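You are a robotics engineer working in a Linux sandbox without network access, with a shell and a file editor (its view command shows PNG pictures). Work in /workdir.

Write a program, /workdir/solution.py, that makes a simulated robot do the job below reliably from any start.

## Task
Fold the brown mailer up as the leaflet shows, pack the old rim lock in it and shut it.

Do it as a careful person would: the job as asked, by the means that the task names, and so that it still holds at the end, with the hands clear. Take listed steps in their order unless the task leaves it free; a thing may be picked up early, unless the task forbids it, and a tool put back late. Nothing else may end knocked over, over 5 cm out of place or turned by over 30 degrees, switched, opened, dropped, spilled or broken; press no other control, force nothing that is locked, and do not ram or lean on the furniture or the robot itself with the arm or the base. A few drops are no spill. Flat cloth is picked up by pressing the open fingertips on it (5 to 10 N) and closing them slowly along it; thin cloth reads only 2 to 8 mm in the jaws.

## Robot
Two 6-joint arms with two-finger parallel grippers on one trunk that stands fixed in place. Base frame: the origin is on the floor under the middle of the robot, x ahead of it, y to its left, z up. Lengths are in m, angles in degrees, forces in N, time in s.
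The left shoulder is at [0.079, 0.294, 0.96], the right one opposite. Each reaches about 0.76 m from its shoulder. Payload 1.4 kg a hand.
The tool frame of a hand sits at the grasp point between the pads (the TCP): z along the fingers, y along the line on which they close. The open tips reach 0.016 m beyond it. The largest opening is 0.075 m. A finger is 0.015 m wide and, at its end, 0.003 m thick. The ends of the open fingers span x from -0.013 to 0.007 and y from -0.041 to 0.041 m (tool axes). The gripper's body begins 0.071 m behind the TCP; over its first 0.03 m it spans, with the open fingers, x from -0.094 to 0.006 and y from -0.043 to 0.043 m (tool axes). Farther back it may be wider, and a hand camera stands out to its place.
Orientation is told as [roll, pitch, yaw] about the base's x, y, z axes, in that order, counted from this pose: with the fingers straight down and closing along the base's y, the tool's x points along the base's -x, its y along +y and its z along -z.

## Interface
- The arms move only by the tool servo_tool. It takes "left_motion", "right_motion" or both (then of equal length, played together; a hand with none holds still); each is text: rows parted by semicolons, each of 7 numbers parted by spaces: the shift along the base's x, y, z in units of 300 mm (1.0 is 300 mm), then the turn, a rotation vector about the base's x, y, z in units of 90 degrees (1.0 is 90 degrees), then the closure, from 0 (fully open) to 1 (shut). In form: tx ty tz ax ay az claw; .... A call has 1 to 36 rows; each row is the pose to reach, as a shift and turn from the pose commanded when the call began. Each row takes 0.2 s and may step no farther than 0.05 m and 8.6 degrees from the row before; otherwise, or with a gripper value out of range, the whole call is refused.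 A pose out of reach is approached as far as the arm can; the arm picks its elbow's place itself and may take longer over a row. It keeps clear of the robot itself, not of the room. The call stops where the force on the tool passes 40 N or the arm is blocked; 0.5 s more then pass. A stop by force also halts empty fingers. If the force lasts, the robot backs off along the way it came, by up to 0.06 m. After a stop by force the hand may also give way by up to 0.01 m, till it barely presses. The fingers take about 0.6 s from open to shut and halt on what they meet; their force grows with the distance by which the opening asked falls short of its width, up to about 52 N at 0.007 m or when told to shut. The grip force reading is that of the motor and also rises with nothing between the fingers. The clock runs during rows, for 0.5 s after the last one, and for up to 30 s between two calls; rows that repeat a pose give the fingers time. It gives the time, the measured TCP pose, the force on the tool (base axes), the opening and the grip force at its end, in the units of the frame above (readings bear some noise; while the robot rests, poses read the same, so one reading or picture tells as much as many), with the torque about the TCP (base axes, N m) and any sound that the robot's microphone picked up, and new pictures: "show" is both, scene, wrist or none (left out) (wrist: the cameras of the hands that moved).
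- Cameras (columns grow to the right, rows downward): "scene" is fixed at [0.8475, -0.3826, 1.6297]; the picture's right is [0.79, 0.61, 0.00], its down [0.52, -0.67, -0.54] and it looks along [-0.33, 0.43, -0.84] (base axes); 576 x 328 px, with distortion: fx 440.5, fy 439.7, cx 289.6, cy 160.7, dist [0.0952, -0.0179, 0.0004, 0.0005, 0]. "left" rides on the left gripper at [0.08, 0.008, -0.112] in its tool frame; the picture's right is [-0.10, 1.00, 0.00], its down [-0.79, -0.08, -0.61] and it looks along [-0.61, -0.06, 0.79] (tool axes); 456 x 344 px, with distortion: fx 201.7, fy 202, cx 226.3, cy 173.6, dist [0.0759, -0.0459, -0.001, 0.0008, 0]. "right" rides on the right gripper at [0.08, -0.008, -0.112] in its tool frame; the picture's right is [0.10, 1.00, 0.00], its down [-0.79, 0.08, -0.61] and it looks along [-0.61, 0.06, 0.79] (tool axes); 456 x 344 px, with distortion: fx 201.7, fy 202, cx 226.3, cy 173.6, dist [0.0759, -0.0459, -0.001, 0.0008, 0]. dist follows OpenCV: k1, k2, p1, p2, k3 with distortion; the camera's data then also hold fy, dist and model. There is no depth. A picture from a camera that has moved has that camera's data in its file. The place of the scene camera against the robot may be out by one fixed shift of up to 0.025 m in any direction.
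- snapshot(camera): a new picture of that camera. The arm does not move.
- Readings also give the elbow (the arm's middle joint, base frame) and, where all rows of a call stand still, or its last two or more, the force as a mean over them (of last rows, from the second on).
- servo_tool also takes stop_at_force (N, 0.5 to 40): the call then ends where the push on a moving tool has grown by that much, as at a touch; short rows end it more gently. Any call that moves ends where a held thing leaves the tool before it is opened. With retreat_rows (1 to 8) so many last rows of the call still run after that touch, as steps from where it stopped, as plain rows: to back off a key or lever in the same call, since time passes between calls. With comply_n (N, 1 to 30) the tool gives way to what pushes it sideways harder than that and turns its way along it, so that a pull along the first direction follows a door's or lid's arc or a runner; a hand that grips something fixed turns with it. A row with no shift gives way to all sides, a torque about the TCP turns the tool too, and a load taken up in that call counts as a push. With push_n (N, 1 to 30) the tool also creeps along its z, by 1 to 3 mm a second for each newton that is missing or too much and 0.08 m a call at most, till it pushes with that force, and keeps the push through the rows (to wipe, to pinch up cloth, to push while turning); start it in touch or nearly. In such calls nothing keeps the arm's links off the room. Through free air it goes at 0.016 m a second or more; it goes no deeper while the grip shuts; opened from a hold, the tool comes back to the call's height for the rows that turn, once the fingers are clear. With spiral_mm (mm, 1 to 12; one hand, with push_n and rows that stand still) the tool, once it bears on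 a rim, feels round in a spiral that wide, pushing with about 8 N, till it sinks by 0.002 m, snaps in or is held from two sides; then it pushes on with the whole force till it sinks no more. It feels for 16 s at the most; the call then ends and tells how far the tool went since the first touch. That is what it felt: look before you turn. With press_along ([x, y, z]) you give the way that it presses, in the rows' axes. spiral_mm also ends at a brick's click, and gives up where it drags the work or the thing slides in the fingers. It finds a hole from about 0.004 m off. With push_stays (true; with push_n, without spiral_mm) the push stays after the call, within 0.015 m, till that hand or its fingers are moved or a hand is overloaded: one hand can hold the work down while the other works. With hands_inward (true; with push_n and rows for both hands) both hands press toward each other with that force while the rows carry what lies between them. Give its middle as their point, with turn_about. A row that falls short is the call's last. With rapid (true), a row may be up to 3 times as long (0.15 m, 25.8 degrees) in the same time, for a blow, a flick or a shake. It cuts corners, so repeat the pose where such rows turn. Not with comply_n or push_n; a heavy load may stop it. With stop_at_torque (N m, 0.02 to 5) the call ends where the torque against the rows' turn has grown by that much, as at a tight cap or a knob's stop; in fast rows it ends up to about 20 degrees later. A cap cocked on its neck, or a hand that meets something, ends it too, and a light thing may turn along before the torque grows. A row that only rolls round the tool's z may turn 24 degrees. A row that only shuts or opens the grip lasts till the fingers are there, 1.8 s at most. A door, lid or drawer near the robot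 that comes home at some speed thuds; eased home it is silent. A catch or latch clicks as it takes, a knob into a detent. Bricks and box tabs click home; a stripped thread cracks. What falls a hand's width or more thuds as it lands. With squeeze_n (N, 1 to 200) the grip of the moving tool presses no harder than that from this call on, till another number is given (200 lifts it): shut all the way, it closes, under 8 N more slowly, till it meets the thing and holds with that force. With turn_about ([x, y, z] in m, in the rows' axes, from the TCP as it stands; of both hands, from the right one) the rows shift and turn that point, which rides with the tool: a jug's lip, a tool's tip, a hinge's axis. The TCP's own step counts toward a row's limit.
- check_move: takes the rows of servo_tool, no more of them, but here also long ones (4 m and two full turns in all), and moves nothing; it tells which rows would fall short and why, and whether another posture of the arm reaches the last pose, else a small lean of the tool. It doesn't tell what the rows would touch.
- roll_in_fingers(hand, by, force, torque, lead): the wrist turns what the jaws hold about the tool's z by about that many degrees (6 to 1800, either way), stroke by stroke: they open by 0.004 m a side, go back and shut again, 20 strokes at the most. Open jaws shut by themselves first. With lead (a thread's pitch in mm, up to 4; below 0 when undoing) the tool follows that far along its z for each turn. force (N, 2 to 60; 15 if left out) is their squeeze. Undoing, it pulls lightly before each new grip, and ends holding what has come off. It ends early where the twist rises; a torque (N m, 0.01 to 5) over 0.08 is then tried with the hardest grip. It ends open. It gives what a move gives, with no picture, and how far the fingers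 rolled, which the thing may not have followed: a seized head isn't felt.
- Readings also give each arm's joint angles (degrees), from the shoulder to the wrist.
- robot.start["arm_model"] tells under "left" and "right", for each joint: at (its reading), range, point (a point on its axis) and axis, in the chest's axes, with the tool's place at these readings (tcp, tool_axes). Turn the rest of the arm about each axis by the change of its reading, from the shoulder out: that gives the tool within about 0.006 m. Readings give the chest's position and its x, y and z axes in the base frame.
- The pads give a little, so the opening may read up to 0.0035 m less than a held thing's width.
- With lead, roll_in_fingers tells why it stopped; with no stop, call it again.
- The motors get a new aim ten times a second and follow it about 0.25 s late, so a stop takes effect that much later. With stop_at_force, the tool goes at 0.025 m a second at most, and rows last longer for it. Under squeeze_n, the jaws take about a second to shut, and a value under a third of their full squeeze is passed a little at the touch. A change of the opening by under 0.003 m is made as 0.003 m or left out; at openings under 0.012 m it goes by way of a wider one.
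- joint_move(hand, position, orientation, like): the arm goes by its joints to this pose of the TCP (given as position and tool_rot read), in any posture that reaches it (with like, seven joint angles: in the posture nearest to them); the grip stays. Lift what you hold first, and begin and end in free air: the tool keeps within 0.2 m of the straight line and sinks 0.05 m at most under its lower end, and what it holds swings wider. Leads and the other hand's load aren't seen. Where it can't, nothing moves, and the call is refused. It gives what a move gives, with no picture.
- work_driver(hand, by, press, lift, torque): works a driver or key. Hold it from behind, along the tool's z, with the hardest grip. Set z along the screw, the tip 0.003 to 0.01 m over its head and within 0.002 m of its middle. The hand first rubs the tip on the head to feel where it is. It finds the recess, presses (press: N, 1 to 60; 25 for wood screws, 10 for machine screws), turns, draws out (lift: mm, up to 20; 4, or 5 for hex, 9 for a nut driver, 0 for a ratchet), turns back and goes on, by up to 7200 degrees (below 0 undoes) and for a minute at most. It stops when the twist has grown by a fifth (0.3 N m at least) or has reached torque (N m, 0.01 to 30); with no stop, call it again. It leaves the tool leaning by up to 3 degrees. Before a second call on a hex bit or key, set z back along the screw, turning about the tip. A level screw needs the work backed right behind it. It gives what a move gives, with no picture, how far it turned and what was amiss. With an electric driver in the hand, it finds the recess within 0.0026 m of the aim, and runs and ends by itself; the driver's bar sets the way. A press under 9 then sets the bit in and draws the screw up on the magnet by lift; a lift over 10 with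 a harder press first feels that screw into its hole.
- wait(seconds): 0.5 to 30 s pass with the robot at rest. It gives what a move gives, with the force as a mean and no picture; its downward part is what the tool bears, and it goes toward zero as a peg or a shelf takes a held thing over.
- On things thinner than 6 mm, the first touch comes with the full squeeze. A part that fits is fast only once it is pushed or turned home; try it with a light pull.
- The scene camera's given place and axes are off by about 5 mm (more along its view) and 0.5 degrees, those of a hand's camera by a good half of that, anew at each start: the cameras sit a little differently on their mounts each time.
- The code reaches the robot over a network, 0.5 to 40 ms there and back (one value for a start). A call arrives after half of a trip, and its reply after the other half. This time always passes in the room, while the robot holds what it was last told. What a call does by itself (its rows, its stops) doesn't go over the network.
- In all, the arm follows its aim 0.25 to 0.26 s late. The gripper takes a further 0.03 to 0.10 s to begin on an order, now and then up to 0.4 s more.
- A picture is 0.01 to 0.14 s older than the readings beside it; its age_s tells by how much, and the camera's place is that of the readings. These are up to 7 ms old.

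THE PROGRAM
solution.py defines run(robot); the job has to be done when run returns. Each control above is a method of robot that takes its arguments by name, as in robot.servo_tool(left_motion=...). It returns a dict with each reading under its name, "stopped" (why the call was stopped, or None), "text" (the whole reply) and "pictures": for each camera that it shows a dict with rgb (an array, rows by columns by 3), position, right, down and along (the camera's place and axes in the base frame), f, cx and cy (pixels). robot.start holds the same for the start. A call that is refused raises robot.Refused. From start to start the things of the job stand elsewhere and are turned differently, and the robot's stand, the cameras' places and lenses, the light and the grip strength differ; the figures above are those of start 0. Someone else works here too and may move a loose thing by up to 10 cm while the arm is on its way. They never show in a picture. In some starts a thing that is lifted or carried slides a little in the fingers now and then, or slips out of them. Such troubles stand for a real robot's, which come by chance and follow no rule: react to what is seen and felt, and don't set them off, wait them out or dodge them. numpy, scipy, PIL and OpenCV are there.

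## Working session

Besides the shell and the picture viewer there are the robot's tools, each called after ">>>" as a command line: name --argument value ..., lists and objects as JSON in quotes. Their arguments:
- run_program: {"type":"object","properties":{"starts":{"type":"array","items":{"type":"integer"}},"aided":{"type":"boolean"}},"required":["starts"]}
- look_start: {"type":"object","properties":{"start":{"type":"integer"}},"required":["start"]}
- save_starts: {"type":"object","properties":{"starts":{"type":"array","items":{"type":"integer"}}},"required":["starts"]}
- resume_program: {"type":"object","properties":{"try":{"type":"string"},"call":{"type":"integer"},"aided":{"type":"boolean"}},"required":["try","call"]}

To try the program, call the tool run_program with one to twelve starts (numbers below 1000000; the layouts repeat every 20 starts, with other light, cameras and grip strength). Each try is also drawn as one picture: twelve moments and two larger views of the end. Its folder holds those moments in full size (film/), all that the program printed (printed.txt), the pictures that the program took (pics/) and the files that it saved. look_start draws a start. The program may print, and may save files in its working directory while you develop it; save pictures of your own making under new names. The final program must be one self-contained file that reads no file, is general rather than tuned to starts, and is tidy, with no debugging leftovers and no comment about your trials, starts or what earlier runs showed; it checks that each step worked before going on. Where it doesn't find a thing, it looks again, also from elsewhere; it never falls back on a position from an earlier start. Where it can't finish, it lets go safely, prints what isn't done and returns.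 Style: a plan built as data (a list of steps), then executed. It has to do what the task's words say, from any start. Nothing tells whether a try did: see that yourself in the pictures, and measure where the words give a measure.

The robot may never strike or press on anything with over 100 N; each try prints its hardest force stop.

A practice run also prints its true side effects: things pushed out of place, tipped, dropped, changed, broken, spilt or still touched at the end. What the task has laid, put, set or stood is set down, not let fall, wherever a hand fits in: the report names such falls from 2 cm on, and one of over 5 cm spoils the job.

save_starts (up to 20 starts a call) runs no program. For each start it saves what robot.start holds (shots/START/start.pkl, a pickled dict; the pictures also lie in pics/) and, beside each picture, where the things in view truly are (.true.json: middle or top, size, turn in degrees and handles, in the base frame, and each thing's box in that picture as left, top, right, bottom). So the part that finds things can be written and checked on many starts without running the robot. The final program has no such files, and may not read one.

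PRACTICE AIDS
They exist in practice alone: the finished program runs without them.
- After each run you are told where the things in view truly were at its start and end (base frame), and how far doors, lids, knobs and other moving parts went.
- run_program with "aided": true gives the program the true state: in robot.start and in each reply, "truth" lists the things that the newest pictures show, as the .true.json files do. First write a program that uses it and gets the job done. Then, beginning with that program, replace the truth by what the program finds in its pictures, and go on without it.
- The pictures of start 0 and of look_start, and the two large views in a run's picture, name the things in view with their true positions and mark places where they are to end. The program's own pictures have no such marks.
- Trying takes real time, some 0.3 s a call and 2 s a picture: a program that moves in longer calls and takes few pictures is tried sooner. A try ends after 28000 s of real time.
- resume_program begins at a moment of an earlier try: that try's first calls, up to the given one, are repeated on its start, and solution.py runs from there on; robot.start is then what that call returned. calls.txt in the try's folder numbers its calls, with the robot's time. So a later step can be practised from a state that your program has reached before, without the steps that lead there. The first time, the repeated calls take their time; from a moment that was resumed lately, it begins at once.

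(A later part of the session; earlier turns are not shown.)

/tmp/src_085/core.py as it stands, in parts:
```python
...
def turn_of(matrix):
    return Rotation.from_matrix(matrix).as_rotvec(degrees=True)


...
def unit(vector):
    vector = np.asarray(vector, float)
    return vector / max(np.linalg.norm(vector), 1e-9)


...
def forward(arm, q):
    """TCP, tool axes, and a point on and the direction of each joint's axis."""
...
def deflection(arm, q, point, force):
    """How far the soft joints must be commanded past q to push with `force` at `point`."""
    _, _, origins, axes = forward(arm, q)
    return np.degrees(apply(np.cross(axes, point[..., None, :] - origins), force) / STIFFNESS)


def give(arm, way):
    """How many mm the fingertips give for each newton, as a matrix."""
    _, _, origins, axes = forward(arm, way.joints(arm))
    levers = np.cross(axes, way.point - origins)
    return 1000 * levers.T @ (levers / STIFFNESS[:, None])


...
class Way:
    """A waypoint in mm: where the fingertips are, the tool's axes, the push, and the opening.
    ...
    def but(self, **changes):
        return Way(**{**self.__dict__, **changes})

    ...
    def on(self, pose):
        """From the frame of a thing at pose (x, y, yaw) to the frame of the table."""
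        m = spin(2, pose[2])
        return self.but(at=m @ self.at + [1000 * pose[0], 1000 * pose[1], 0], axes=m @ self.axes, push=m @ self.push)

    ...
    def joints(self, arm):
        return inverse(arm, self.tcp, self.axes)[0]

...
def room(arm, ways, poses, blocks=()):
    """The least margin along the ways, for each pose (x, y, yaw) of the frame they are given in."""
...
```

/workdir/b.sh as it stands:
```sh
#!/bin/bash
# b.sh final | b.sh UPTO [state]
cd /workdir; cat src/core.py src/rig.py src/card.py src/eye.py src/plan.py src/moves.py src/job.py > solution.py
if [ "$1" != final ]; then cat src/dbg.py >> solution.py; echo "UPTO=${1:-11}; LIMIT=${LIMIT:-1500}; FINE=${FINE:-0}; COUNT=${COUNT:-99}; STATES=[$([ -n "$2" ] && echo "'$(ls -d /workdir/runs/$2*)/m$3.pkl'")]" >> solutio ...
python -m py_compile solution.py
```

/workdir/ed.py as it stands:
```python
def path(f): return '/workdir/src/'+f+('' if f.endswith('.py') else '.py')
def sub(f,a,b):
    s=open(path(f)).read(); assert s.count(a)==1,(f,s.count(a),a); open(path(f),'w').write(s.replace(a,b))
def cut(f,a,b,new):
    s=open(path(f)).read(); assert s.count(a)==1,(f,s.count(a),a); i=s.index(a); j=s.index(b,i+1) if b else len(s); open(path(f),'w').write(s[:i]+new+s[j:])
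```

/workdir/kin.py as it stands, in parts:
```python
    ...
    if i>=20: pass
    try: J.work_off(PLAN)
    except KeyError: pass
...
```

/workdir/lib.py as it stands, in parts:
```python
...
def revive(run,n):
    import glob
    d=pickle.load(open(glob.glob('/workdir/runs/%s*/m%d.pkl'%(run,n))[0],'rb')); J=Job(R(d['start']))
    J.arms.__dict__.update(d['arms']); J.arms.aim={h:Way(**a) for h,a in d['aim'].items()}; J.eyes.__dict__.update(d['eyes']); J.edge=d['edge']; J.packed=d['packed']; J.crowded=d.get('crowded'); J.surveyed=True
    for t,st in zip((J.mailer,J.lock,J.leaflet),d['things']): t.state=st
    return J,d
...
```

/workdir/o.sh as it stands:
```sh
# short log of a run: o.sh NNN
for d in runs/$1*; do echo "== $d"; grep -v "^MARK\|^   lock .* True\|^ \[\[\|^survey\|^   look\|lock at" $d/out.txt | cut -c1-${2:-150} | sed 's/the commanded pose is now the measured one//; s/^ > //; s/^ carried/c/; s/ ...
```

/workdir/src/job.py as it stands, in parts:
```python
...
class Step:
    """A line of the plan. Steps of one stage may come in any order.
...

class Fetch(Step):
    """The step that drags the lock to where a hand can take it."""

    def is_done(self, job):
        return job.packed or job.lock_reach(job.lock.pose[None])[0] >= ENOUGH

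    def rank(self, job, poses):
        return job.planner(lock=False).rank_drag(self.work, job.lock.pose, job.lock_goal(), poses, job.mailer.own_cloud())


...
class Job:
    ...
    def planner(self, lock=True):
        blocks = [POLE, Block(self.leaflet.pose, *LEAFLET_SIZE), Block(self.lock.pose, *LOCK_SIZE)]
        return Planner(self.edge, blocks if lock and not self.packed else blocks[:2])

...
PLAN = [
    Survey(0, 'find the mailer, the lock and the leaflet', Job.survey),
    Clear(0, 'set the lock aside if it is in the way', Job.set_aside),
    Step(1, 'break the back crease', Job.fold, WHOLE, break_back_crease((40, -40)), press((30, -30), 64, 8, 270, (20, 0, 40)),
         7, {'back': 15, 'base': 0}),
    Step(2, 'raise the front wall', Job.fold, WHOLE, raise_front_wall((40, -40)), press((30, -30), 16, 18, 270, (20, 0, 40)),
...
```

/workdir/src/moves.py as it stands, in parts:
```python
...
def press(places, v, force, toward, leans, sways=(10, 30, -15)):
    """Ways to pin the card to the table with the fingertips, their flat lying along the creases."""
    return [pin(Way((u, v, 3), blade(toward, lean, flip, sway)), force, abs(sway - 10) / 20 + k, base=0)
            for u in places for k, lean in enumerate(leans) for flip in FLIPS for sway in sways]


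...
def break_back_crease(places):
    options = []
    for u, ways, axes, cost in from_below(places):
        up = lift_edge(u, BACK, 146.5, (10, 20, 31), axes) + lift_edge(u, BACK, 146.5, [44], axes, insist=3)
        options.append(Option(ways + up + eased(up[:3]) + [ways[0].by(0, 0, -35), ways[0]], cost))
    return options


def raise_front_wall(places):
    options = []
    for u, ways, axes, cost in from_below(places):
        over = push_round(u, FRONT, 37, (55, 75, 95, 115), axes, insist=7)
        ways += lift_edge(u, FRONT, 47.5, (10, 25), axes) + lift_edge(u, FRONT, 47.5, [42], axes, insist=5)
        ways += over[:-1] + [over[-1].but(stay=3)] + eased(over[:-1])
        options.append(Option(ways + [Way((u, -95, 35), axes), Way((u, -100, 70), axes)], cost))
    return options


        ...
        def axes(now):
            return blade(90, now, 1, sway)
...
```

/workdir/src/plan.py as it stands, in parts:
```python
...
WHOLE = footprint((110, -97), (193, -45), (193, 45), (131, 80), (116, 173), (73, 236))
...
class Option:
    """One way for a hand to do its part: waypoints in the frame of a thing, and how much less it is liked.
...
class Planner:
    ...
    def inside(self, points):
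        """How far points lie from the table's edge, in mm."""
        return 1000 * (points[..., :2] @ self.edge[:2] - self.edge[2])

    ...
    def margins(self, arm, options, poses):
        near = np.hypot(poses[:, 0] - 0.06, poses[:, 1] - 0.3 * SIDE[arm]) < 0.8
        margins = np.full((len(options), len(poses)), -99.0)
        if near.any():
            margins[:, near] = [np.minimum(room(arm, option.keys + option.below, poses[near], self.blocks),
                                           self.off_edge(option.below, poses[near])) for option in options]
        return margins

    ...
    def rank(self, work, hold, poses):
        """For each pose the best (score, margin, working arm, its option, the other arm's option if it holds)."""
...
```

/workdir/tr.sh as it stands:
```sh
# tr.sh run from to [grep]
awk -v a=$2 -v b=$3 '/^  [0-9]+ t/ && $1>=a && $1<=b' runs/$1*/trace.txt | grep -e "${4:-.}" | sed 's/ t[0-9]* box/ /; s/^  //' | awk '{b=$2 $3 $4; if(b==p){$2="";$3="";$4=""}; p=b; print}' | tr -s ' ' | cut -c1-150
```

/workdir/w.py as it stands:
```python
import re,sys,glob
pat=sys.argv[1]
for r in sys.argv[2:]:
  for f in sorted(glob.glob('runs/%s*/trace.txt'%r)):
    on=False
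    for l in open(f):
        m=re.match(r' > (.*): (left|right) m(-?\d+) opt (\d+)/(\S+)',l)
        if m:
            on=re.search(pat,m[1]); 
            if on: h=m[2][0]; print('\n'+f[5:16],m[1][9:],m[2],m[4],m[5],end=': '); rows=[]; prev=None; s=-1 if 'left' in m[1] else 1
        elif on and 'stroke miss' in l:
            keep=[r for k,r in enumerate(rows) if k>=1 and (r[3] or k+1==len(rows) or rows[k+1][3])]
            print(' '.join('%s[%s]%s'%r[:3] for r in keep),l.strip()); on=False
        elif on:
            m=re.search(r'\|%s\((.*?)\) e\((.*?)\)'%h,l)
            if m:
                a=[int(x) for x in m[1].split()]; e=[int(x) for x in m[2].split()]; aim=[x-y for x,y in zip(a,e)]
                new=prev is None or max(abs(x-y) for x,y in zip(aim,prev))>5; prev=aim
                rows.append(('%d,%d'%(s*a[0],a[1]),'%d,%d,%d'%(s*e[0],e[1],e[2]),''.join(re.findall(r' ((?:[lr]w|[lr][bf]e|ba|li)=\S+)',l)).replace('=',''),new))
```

```bash
cd /workdir; cat > a_.py <<'E'
from lib import *
for run,n,opt,pose in (('090_start28',101,5,(.312,.227,-23)),('090_start28',101,0,(.313,.221,-5)),('090_start36',None,3,(.33,.06,-30))):
    if n: J,d=revive(run,n)
    st=PLAN[3]; o=st.work[opt]
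    print(run,opt,J.edge, J.planner().inside(np.array([*pose[:2],0])))
    for w in o.ways[2:10]:
        w=w.on(pose); q=w.joints('right'); G=give('right',w); u=unit(w.push)
        out=[]
        for f in (0,w.insist):
            F=w.push+f*u; b=deflection('right',q,w.point,F); t,a=forward('right',q+b)[:2]; out.append('%.0f %.0fdeg %s'%(1000*math.dist(t,w.tcp),np.linalg.norm(turn_of(a@w.axes.T)),b.round()))
        print(q.round(),'F%.1f'%np.linalg.norm(w.push),'give %.1f'%np.linalg.norm(G@u),out,'m%.0f'%room('right',[w],(0,0,0))[0])
E
python a_.py; grep -n "blocked" runs/08*/out.txt runs/07*/out.txt | grep -v TROUBLE | cut -c1-150
```

```text
090_start28 5 [-0.   1.   0.2] 58.149114704238194
[ 59.  48. 123. -34.  74. -96.] F0.0 give 0.0 ['0 0deg [0. 0. 0. 0. 0. 0.]', '0 0deg [0. 0. 0. 0. 0. 0.]'] m35
[ 59.  46. 122. -32.  74. -96.] F4.0 give 11.2 ['43 8deg [ 0. -1. -1. -5. -0. -1.]', '43 8deg [ 0. -1. -1. -5. -0. -1.]'] m45
[ 59.  44. 122. -29.  74. -96.] F4.0 give 12.7 ['49 9deg [ 0. -2. -1. -6. -0. -1.]', '49 9deg [ 0. -2. -1. -6. -0. -1.]'] m47
[ 59.  42. 120. -26.  74. -96.] F4.0 give 13.3 ['51 9deg [ 0. -1. -1. -6. -0. -1.]', '115 21deg [  0.  -3.  -3. -13.  -1.  -2.]'] m50
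[ 59.  40. 120. -23.  74. -96.] F5.1 give 12.8 ['63 11deg [ 0. -2. -2. -8. -1. -1.]', '149 27deg [  0.  -4.  -4. -18.  -1.  -3.]'] m54
[ 59.  40. 117. -20.  75. -96.] F5.1 give 10.9 ['54 10deg [ 0. -1. -2. -7. -1. -1.]', '127 23deg [  1.  -3.  -4. -16.  -2.  -3.]'] m56
[ 59.  41. 113. -18.  75. -96.] F5.1 give 7.6 ['37 7deg [ 0. -0. -1. -5. -1. -1.]', '88 17deg [  1.  -1.  -3. -12.  -1.  -2.]'] m57
[ 60.  43. 110. -17.  75. -95.] F5.1 give 3.3 ['16 3deg [ 0.  0. -1. -3. -1. -0.]', '38 8deg [ 1.  1. -2. -6. -1. -1.]'] m57
090_start28 0 [-0.   1.   0.2] 52.14180234043667
[ 46.  52. 110. -25.  72.  62.] F0.0 give 0.0 ['0 0deg [0. 0. 0. 0. 0. 0.]', '0 0deg [0. 0. 0. 0. 0. 0.]'] m40
[ 46.  51. 110. -23.  73.  62.] F4.0 give 9.6 ['37 6deg [ 0. -1. -1. -4. -2.  1.]', '37 6deg [ 0. -1. -1. -4. -2.  1.]'] m48
[ 47.  49. 109. -21.  73.  63.] F4.0 give 10.6 ['41 7deg [ 0. -1. -1. -4. -2.  1.]', '41 7deg [ 0. -1. -1. -4. -2.  1.]'] m48
[ 47.  48. 108. -19.  73.  63.] F4.0 give 10.9 ['42 7deg [ 0. -1. -1. -5. -2.  1.]', '94 17deg [  1.  -3.  -3. -11.  -4.   2.]'] m47
[ 47.  45. 108. -16.  73.  63.] F5.1 give 10.4 ['51 9deg [ 1. -2. -2. -6. -2.  1.]', '120 22deg [  2.  -4.  -4. -14.  -5.   3.]'] m50
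[ 48.  45. 105. -14.  74.  64.] F5.1 give 8.7 ['43 8deg [ 1. -1. -1. -5. -2.  1.]', '101 18deg [  2.  -2.  -3. -13.  -4.   3.]'] m49
[ 49.  47. 102. -12.  75.  65.] F5.1 give 6.0 ['29 5deg [ 1. -0. -1. -4. -1.  1.]', '69 13deg [  2.  -1.  -2. -10.  -3.   2.]'] m46
[ 50.  49.  98. -11.  75.  65.] F5.1 give 2.6 ['13 2deg [ 1.  0. -0. -2. -0.  0.]', '30 6deg [ 2.  1. -1. -5. -1.  1.]'] m42
090_start36 3 [-0.   1.   0.2] -108.9808571838691
[ 20.  50. 124. -13.  43.  48.] F0.0 give 0.0 ['0 0deg [0. 0. 0. 0. 0. 0.]', '0 0deg [0. 0. 0. 0. 0. 0.]'] m47
[ 21.  48. 124. -12.  43.  49.] F4.0 give 4.9 ['18 4deg [ 0. -1. -1. -1. -3.  1.]', '18 4deg [ 0. -1. -1. -1. -3.  1.]'] m48
[ 21.  45. 124. -10.  43.  49.] F4.0 give 5.6 ['21 4deg [ 0. -1. -1. -2. -3.  1.]', '21 4deg [ 0. -1. -1. -2. -3.  1.]'] m49
[ 22.  44. 123.  -8.  43.  50.] F4.0 give 6.0 ['23 5deg [ 0. -1. -1. -3. -3.  1.]', '51 11deg [ 0. -2. -2. -6. -6.  2.]'] m53
[ 22.  40. 124.  -5.  43.  51.] F5.1 give 5.9 ['29 6deg [ 0. -1. -1. -4. -3.  1.]', '67 14deg [ 1. -3. -3. -9. -7.  3.]'] m53
[ 23.  40. 122.  -4.  44.  52.] F5.1 give 5.4 ['26 6deg [ 0. -1. -1. -4. -1.  1.]', '62 14deg [  1.  -2.  -3. -10.  -4.   3.]'] m59
[ 24.  41. 119.  -3.  44.  54.] F5.1 give 4.3 ['21 5deg [ 0. -0. -1. -4.  0.  1.]', '51 11deg [ 1. -1. -3. -9.  0.  2.]'] m65
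[ 25.  42. 117.  -3.  45.  55.] F5.1 give 3.0 ['15 4deg [ 0.  0. -1. -3.  2.  0.]', '35 9deg [ 1.  0. -2. -7.  4.  1.]'] m72
runs/080_start21/out.txt:14:    80 stopped in row 1 (right hand): the arm was blocked (hand on something outside); the comman
runs/085_start33/out.txt:50:    224 stopped in row 1 (right hand): the arm was blocked (hand on something outside); the comman
runs/085_start33/out.txt:57:    251 stopped in row 1 (right hand): the arm was blocked (hand on something outside); the comman
runs/085_start33/out.txt:64:    279 stopped in row 1 (right hand): the arm was blocked (hand on something outside); the comman
runs/088_start28/out.txt:15:    161 stopped in row 5 (left hand): the arm was blocked (forearm on something outside); the comm
runs/071_start3/out.txt:31: slide STOP t106.6 stopped in row 6 (right hand): the arm was blocked (hand on something outsi
runs/071_start3/out.txt:37: slide STOP t117.4 stopped in row 6 (right hand): the arm was blocked (hand on something outsi
runs/071_start3/out.txt:43: slide STOP t127.9 stopped in row 6 (right hand): the arm was blocked (hand on something outsi
runs/072_start0/out.txt:71:    453 stopped in row 6 (right hand): the arm was blocked (hand on something outside); the commanded pose is now the measu
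runs/072_start9/out.txt:20:    63 stopped in row 6 (right hand): the arm was blocked (hand on something outside); the commanded pose is now the measur
runs/072_start9/out.txt:27:    92 stopped in row 11 (right hand): the arm was blocked (hand on something outside); the commanded pose is now the measu
runs/073_start0/out.txt:76:    425 stopped in row 16 (right hand): the arm was blocked (hand on something outside); the comma
```

```bash
cd /workdir; bash o.sh 090_start26 110; bash o.sh 090_start37 110;  bash o.sh 090_start38 110;  bash o.sh 090_start39 110; python w.py "back ear" 090_start26 | cut -c1-200
```

```text
== runs/090_start26
c left(0 0 3) 5 to(399 -13 -20) miss(-8 -4 0); crease: right m25 22/3; front wall: right m25 23/3; back wall: left m20 18/0; c left(25 -54 15) 9 to(451 36 -97) miss(-12 0 1); left front ear: left m25 0/4; left back ear: left m25 3/4; TROUBLE 245 the card did not give way; left back ear: left m25 3/4; right back ear: right m25 3/0; right front ear: right m14 6/9; left wall: left m25 0/13; 387 click; right wall: right m18 4/10; 420 click; pack the lock: right m25 7/6; seat (1 0 12)-3; c left(-25 -50 31) 11 to(352 180 -124) miss(-15 1 1); left wing: left m21 5/4; seat (3 -6 12)-3; right wing: right m16 0/9; tuck flap: right m11 7/0; seat (3 -6 12)-3; shut the lid: right m14 7/None; press the lid home: left m25 0/None; END t988 real1417 [] lw97; 
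== runs/090_start37
c left(0 160 3)+right(120 0 3) 6 to(294 77 -30) miss(-8 8 -1); crease: right m15 3/3; front wall: right m19 13/3; back wall: left m17 6/4; c left(45 -54 15) 13 to(394 205 -91) miss(-13 2 2); right back ear: right m24 3/0; left front ear: left m24 7/5; left back ear: left m25 5/5; right front ear: right m22 7/0; left wall: left m20 1/13; 360 click; c left(25 -54 15) 2 to(400 228 -88) miss(-17 3 0); right wall: right m15 3/10; 413 click; pack the lock: right m25 9/8; seat (2 1 12)-2; right wing: right m16 3/5; seat (2 -3 12)-1; c left(25 -50 31) 11 to(389 203 62) miss(-8 1 1); left wing: right m25 0/3; tuck flap: right m25 3/0; seat (2 -1 12)-2; shut the lid: right m25 3/None; press the lid home: left m25 0/None; END t996 real1451 [] ; 
== runs/090_start38
c left(-120 0 3)+right(120 0 3) 2 to(324 12 -50) miss(-4 -3 6); c left(0 160 3)+right(120 0 3) 5 to(321 -90 -29) miss(-6 -1 1); crease: right m23 3/3; front wall: right m22 3/3; back wall: left m15 6/2; c left(45 -54 15) 13 to(416 -114 -88) miss(-4 -2 1); left back ear: left m25 3/4; right front ear: right m25 1/0; left front ear: left m21 6/5; right back ear: right m20 3/0; right wall: right m25 1/10; 399 click; left wall: left m11 4/5; 432 click; c left(-25 -54 15) 9 to(396 81 -72) miss(-11 -4 0); pack the lock: right m23 1/0; seat (-8 1 12)-179; right wing: right m25 3/1; seat (-8 2 12)-179; c left(25 -50 31) 6 to(336 53 -117) miss(-7 2 1); left wing: left m25 3/9; c left(25 -50 31) 3 to(379 55 -131) miss(-2 1 0); tuck flap: right m25 5/0; seat (-8 1 12)-178; shut the lid: right m25 5/None; press the lid home: left m25 0/None; END t1041 real1517 [] ; 
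== runs/090_start39
c left(0 0 3) 7 to(344 -99 -44) miss(20 -8 6); crease: right m14 3/21; c left(0 0 3) 2 to(330 -136 -37) miss(16 4 0); front wall: right m25 3/21; back wall: left m22 18/2; c right(45 -54 15) 11 to(416 -133 -88) miss(28 12 1); right front ear: right m25 0/9; left back ear: left m25 3/4; left front ear: left m25 5/19; c right(25 -54 15) 9 to(424 52 -86) miss(15 7 0); right back ear: right m25 3/0; right wall: right m25 1/10; 383 click; left wall: left m24 4/13; 419 stopped in row 3 (left hand): the held thing left the tool;  the commanded pose is now the ; 425 click; pack the lock: right m25 5/4; seat (-8 0 12)178; c left(45 -50 31) 15 to(464 102 94) miss(10 3 0); left wing: right m25 0/3; seat (-7 -5 12)179; c left(25 -50 31) 7 to(331 99 65) miss(11 6 0); right wing: left m25 0/6; tuck flap: right m25 1/0; seat (-7 -7 12)179; shut the lid: right m25 1/None; press the lid home: left m25 0/None; END t1012 real1531 [] ; 

090_start26 left back ear in left 3 4: 98,117[-1,0,-1] 114,64[1,-1,-1]ba104lbe10 111,60[4,11,4]ba107 110,59[4,5,1] 104,57[5,11,6] 104,56[4,10,6] 87,60[4,17,11]ba113li-25 86,59[3,16,11] 82,61[6,17,12] 

090_start26 left back ear in left 3 4: 151,118[1,-2,-1] 101,115[1,-3,-2] 113,48[-4,-11,-6]ba93lbe38 117,57[0,-2,-1]lbe28 108,43[-3,2,2]lbe48 109,42[-2,1,1] 96,30[-2,0,1]lbe78 78,26[-4,-1,2]lbe107 81,2

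090_start26 right back ear in right 3 0: 150,123[0,1,1] 97,115[-1,-3,0] 115,46[0,-14,-8]ba93rbe33 115,58[0,-2,0]rbe24 105,42[-4,1,4]rbe47 108,42[-1,1,1] 97,32[1,1,1]rbe72 78,32[-1,4,2]ba88rbe108 78,29
```

```bash
cd /workdir; bash tr.sh 090_start26 205 292
```

```text
205 (439 37 -96) |r(25 -44 89) e(0 0 -1) w74 
209 |r(26 -46 13) e(0 -1 -2) w74
210 |r(26 -46 13) e(0 -1 -2) w74
211 (438 37 -96) |r(25 -45 10) e(0 -1 -5) w2 fr=89 ba=88
212 |r(26 -45 10) e(0 -2 -5) w2
213 (438 38 -96) |l(-150 117 75) e(-1 -1 -1) w0 
217 |l(-98 117 15) e(1 0 -1) w0
218 (435 39 -94) |l(-114 64 15) e(-1 -1 -1) w0 |r(26 -44 10) e(1 -3 -5) w2 ba=104 lbe=10
219 (434 40 -94) |l(-111 60 20) e(-4 11 4) w0 |r(27 -44 10) e(0 -4 -5) w2 fr=93 ba=107 tilt=3
220 |l(-111 58 19) e(-4 10 3) w0 ba=110
221 (433 40 -93) |l(-110 59 19) e(-4 8 3) w0 
222 (432 40 -93) |l(-110 58 18) e(-4 6 2) w0 lo=-2 tilt=1
223 (431 40 -93) |l(-110 59 17) e(-4 5 1) w0 
224 (425 36 -94) |l(-104 57 22) e(-5 11 6) w0 |r(27 -43 10) e(5 -11 -5) w2 
225 |l(-104 57 22) e(-4 11 6) w0
226 |l(-104 56 22) e(-4 10 6) w0 lt=2
227 |l(-104 56 22) e(-4 10 6) w0
228 |l(-104 56 22) e(-4 10 6) w0
229 |l(-87 60 27) e(-4 17 11) w0 |r(27 -43 10) e(5 -11 -5) w2 ba=113 li=-25
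230 |l(-86 59 27) e(-3 16 11) w0
231 |l(-87 59 27) e(-3 16 11) w0
232 |l(-87 59 27) e(-3 16 11) w0
233 |l(-86 59 27) e(-3 16 11) w0
234 (425 34 -95) |l(-82 61 28) e(-6 17 12) w0 |r(27 -43 10) e(7 -12 -5) w2 
235 |l(-81 60 28) e(-6 17 12) w0
236 |l(-81 60 28) e(-6 17 12) w0
237 (424 34 -95) |l(-81 61 28) e(-6 17 12) w0 
238 |l(-81 61 28) e(-6 17 12) w0
239 (425 30 -96) |l(-81 65 28) e(-9 18 12) w0 |r(26 -44 10) e(9 -12 -5) w2 
240 |l(-80 65 27) e(-8 18 11) w0
241 |l(-80 65 27) e(-8 18 11) w0
242 (425 29 -96) |l(-81 65 27) e(-8 18 11) w0 
243 |l(-81 65 27) e(-8 18 11) w0
244 |l(-80 65 27) e(-7 18 11) w0
245 (424 30 -96) |l(-158 129 72) e(0 -1 -4) w0 |r(27 -42 10) e(10 -12 -5) w2 ba=91 lbe=5
246 |l(-159 129 72) e(-1 0 0) w0
247 |l(-159 129 72) e(-1 0 0) w0
248 |l(-177 114 149) e(-1 0 -2) w0 lo=-0
249 |r(26 -43 10) e(-1 -1 1) w2
250 (429 30 -96) |r(27 -48 10) e(-1 -1 0) w27 fr=70
251 (429 30 -95) |r(33 -47 97) e(2 0 -2) w27 fr=66
252 |l(-118 0 154) e(1 0 1) w75
253 |r(72 -33 246) e(0 -1 -2) w75
257 |l(-156 -37 200) e(0 -1 0) w75
258 |r(25 -45 90) e(0 -1 0) w75
262 |r(24 -46 14) e(-1 -1 -1) w75
263 |r(24 -46 14) e(-1 -1 -1) w75
264 (428 30 -95) |r(23 -44 12) e(-2 0 -3) w2 fr=89 ba=89 li=-22
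265 |r(23 -44 11) e(-1 0 -4) w2
266 |l(-151 118 75) e(-1 -2 -1) w0
270 |l(-101 115 14) e(-1 -3 -2) w0
271 |l(-113 48 10) e(4 -11 -6) w0 |r(23 -44 11) e(-1 0 -4) w2 ba=93 lbe=38
272 |l(-116 50 11) e(1 -9 -5) w0 lbe=36
273 |l(-116 54 13) e(1 -5 -3) w0 lbe=31
274 |l(-117 56 14) e(0 -4 -2) w0
275 |l(-117 57 15) e(0 -2 -1) w0 lbe=28
276 |l(-108 43 18) e(3 2 2) w0 |r(23 -44 11) e(-1 0 -4) w2 lbe=48
277 |l(-108 43 18) e(3 1 2) w0
278 |l(-109 42 17) e(2 1 1) w0
279 |l(-109 42 17) e(2 1 1) w0
280 |l(-96 30 17) e(2 0 1) w0 |r(23 -44 11) e(-1 0 -4) w2 lbe=78
281 |l(-78 26 18) e(4 -1 2) w0 |r(23 -44 11) e(-1 0 -4) w2 lbe=107
282 |l(-78 26 18) e(4 -1 2) w0
283 |l(-79 27 18) e(3 0 2) w0
284 |l(-81 27 17) e(2 -1 1) w0 lbe=104
285 |l(-73 35 18) e(-2 4 2) w0 |r(23 -44 11) e(-1 0 -4) w2 ba=86 lbe=119
286 |l(-72 34 18) e(0 4 2) w0 lbe=121
287 |l(-72 33 16) e(0 2 0) w0
288 |l(-63 38 17) e(1 2 1) w0 |r(24 -44 11) e(-1 0 -4) w2 ba=82 lbe=142
289 |l(-63 39 18) e(1 3 2) w0
290 (426 31 -95) |l(-149 119 74) e(0 -2 -2) w0 |r(25 -44 11) e(-1 -2 -4) w2 ba=89 lfe=84 lbe=84
291 |l(-154 -35 202) e(1 -2 3) w75
292 |r(24 -43 12) e(-1 0 0) w2
```

```bash
cd /workdir; cat > a_.py <<'E'
from ed import *
sub('moves',"""        options.append(Option(ways + [Way((u, -95, 35), axes), Way((u, -100, 70), axes)], cost))
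""","""        options.append(Option(ways + [Way((u, -95, 35), axes), Way((u, -100, 70), axes)], cost))
        options[-1].keys.append(over[0].but(push=2 * over[0].push))
""")
sub('job','''class Fetch(Step):''','''class Break(Step):
    """The step that bends the back crease by the front wall's edge, while that still lies flat."""

    def is_done(self, job):
        return job.mailer['front'] > 20 or super().is_done(job)


class Fetch(Step):''')
sub('job',"""    Step(1, 'break the back crease', Job.fold, WHOLE, break_back_crease((40, -40)), press((30, -30), 64, 8, 270, (20, 0, 40)),
         7,""","""    Break(1, 'break the back crease', Job.fold, WHOLE, break_back_crease((40, -40)), press((30, -30), 64, 8, 270, (20, 0, 40)),
          7,""")
E
python a_.py; sed 's/J.work_off(PLAN)/J.work_off(PLAN[:5])/' kin.py > kin3.py; export OMP_NUM_THREADS=1 OPENBLAS_NUM_THREADS=1; python kin3.py 0 1 2 3 4 5 6 7 8 9 > /tmp/k0.txt 2>&1 & python kin3.py 10 11 12 13 14 15 16 17 18 19 > /tmp/k1.txt 2>&1; wait; cat /tmp/k0.txt /tmp/k1.txt | sed 's/calls.*//'
```

```text
0 [lr3 44 -2 -38] 1r11 2r11 [l6 42 5 -8] 3l25 | t143 cpu26 
1 [l4 34 22 -9] 1r25 2r25 [l1 32 20 -13] 3l11 | t132 cpu14 
2 [lr7 31 19 -7] 1r10 2r9 [l4 35 15 11] 3l16 | t137 cpu22 
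3 [l5 34 -8 -16] 1r22 2r21 3l15 | t120 cpu17 
4 [lr2 31 9 -25] [lr2 31 8 -43] [l6 29 -4 -43] [l4 34 -10 -43] 1r24 2r22 [r10 34 2 2] 3l25 | t195 cpu57 
5 [l8 31 -5 -9] 1r24 2r23 3l19 | t115 cpu25 
6 [l4 39 1 -20] 1r25 2r25 3l10 | t116 cpu14 
7 [lr4 32 4 -57] [lr4 32 -3 -49] [lr3 32 -7 -37] 1r21 2r21 3l9 | t181 cpu27 
8 [lr1 26 28 -25] !m-8 !m-8 !m-8 [l4 31 23 -25] 1r25 2r25 [l3 32 19 5] 3l9 | t162 cpu32 
9 [l4 35 24 46] [lr2 35 22 29] [lr2 35 21 11] [lr3 35 16 -4] 1r25 2r25 3l25 | t189 cpu27 
10 [lr3 34 3 -16] [l4 30 -6 -16] [lr2 30 -8 -31] 1r21 2r21 3l11 | t165 cpu48 
11 [lr3 40 -5 -34] [l3 35 -7 -34] 1r25 2r25 3l21 | t145 cpu31 
break the back crease: the lock may be in the way
12 [lr3 28 10 -22] [lr2 28 10 -40] LETGO ASIDE[   0.7   -0.2 -162. ] [lr7 31 -0 -40] [lr6 36 -10 -38] [l1 33 -10 -38] 1r25 2r24 3l16 | t240 cpu104 
13 [lr2 47 18 -87] [lr2 47 18 -68] [lr2 44 18 -55] [l4 38 14 -55] 1r16 [lr1 39 13 -66] 2r12 [l7 44 13 9] 3l25 | t242 cpu102 
14 [l5 35 10 -24] [l2 35 5 -24] 1r23 2r22 3l22 | t130 cpu22 
15 [l6 33 17 -14] 1r25 2r25 [l4 38 15 5] 3l12 | t131 cpu23 
16 [lr6 34 6 -47] 1r9 [lr3 31 4 -32] 2r25 3l21 | t150 cpu15 
break the back crease: the lock may be in the way
17 [lr2 32 13 -15] LETGO ASIDE[   0.7   -0.1 -178. ] [lr3 34 11 -29] [lr5 36 5 -44] [lr4 39 0 -33] 1r22 2r22 3l11 | t225 cpu87 
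18 [lr1 32 2 -58] [lr1 32 2 -43] [lr2 32 2 -25] [lr3 32 -0 -51] [lr3 32 -5 -36] 1r5 [l2 32 -10 -36] 2r25 3l17 | t249 cpu47 
19 [l7 36 -9 -44] [l1 36 -12 -44] 1r24 2r24 [r13 36 1 -164] 3r25 | t153 cpu25 
```

```bash
cd /workdir; cat > a_.py <<'E'
from lib import *
J,d=revive('090_start28',101)
print(J.mailer.pose, PLAN[3].rank(J,J.mailer.pose[None]))
print(J.planner().margins('right',PLAN[3].work,J.mailer.pose[None]).ravel())
E
python a_.py; FINE=0 LIMIT=2600 ./b.sh 11
```

```text
[  0.3   0.2 -22.4] [[23.2 25.   1.   3.   3. ]]
[ -6.3 -19.9  22.6  29.6 -29.1  -4.1   5.3  -8.5 -41.9  13.3  -1.2 -19.   20.3  28.1 -25.5  -4.2   4.7   5.1 -31.6  11.3 -56.6 -61.4 -43.7  -8.4 -62.2 -33.1
 -11.4 -62.6 -81.5  -1.4 -56.6 -62.3 -33.5  -2.9 -62.2 -32.   -8.5 -58.4 -74.6  -2.9]
```

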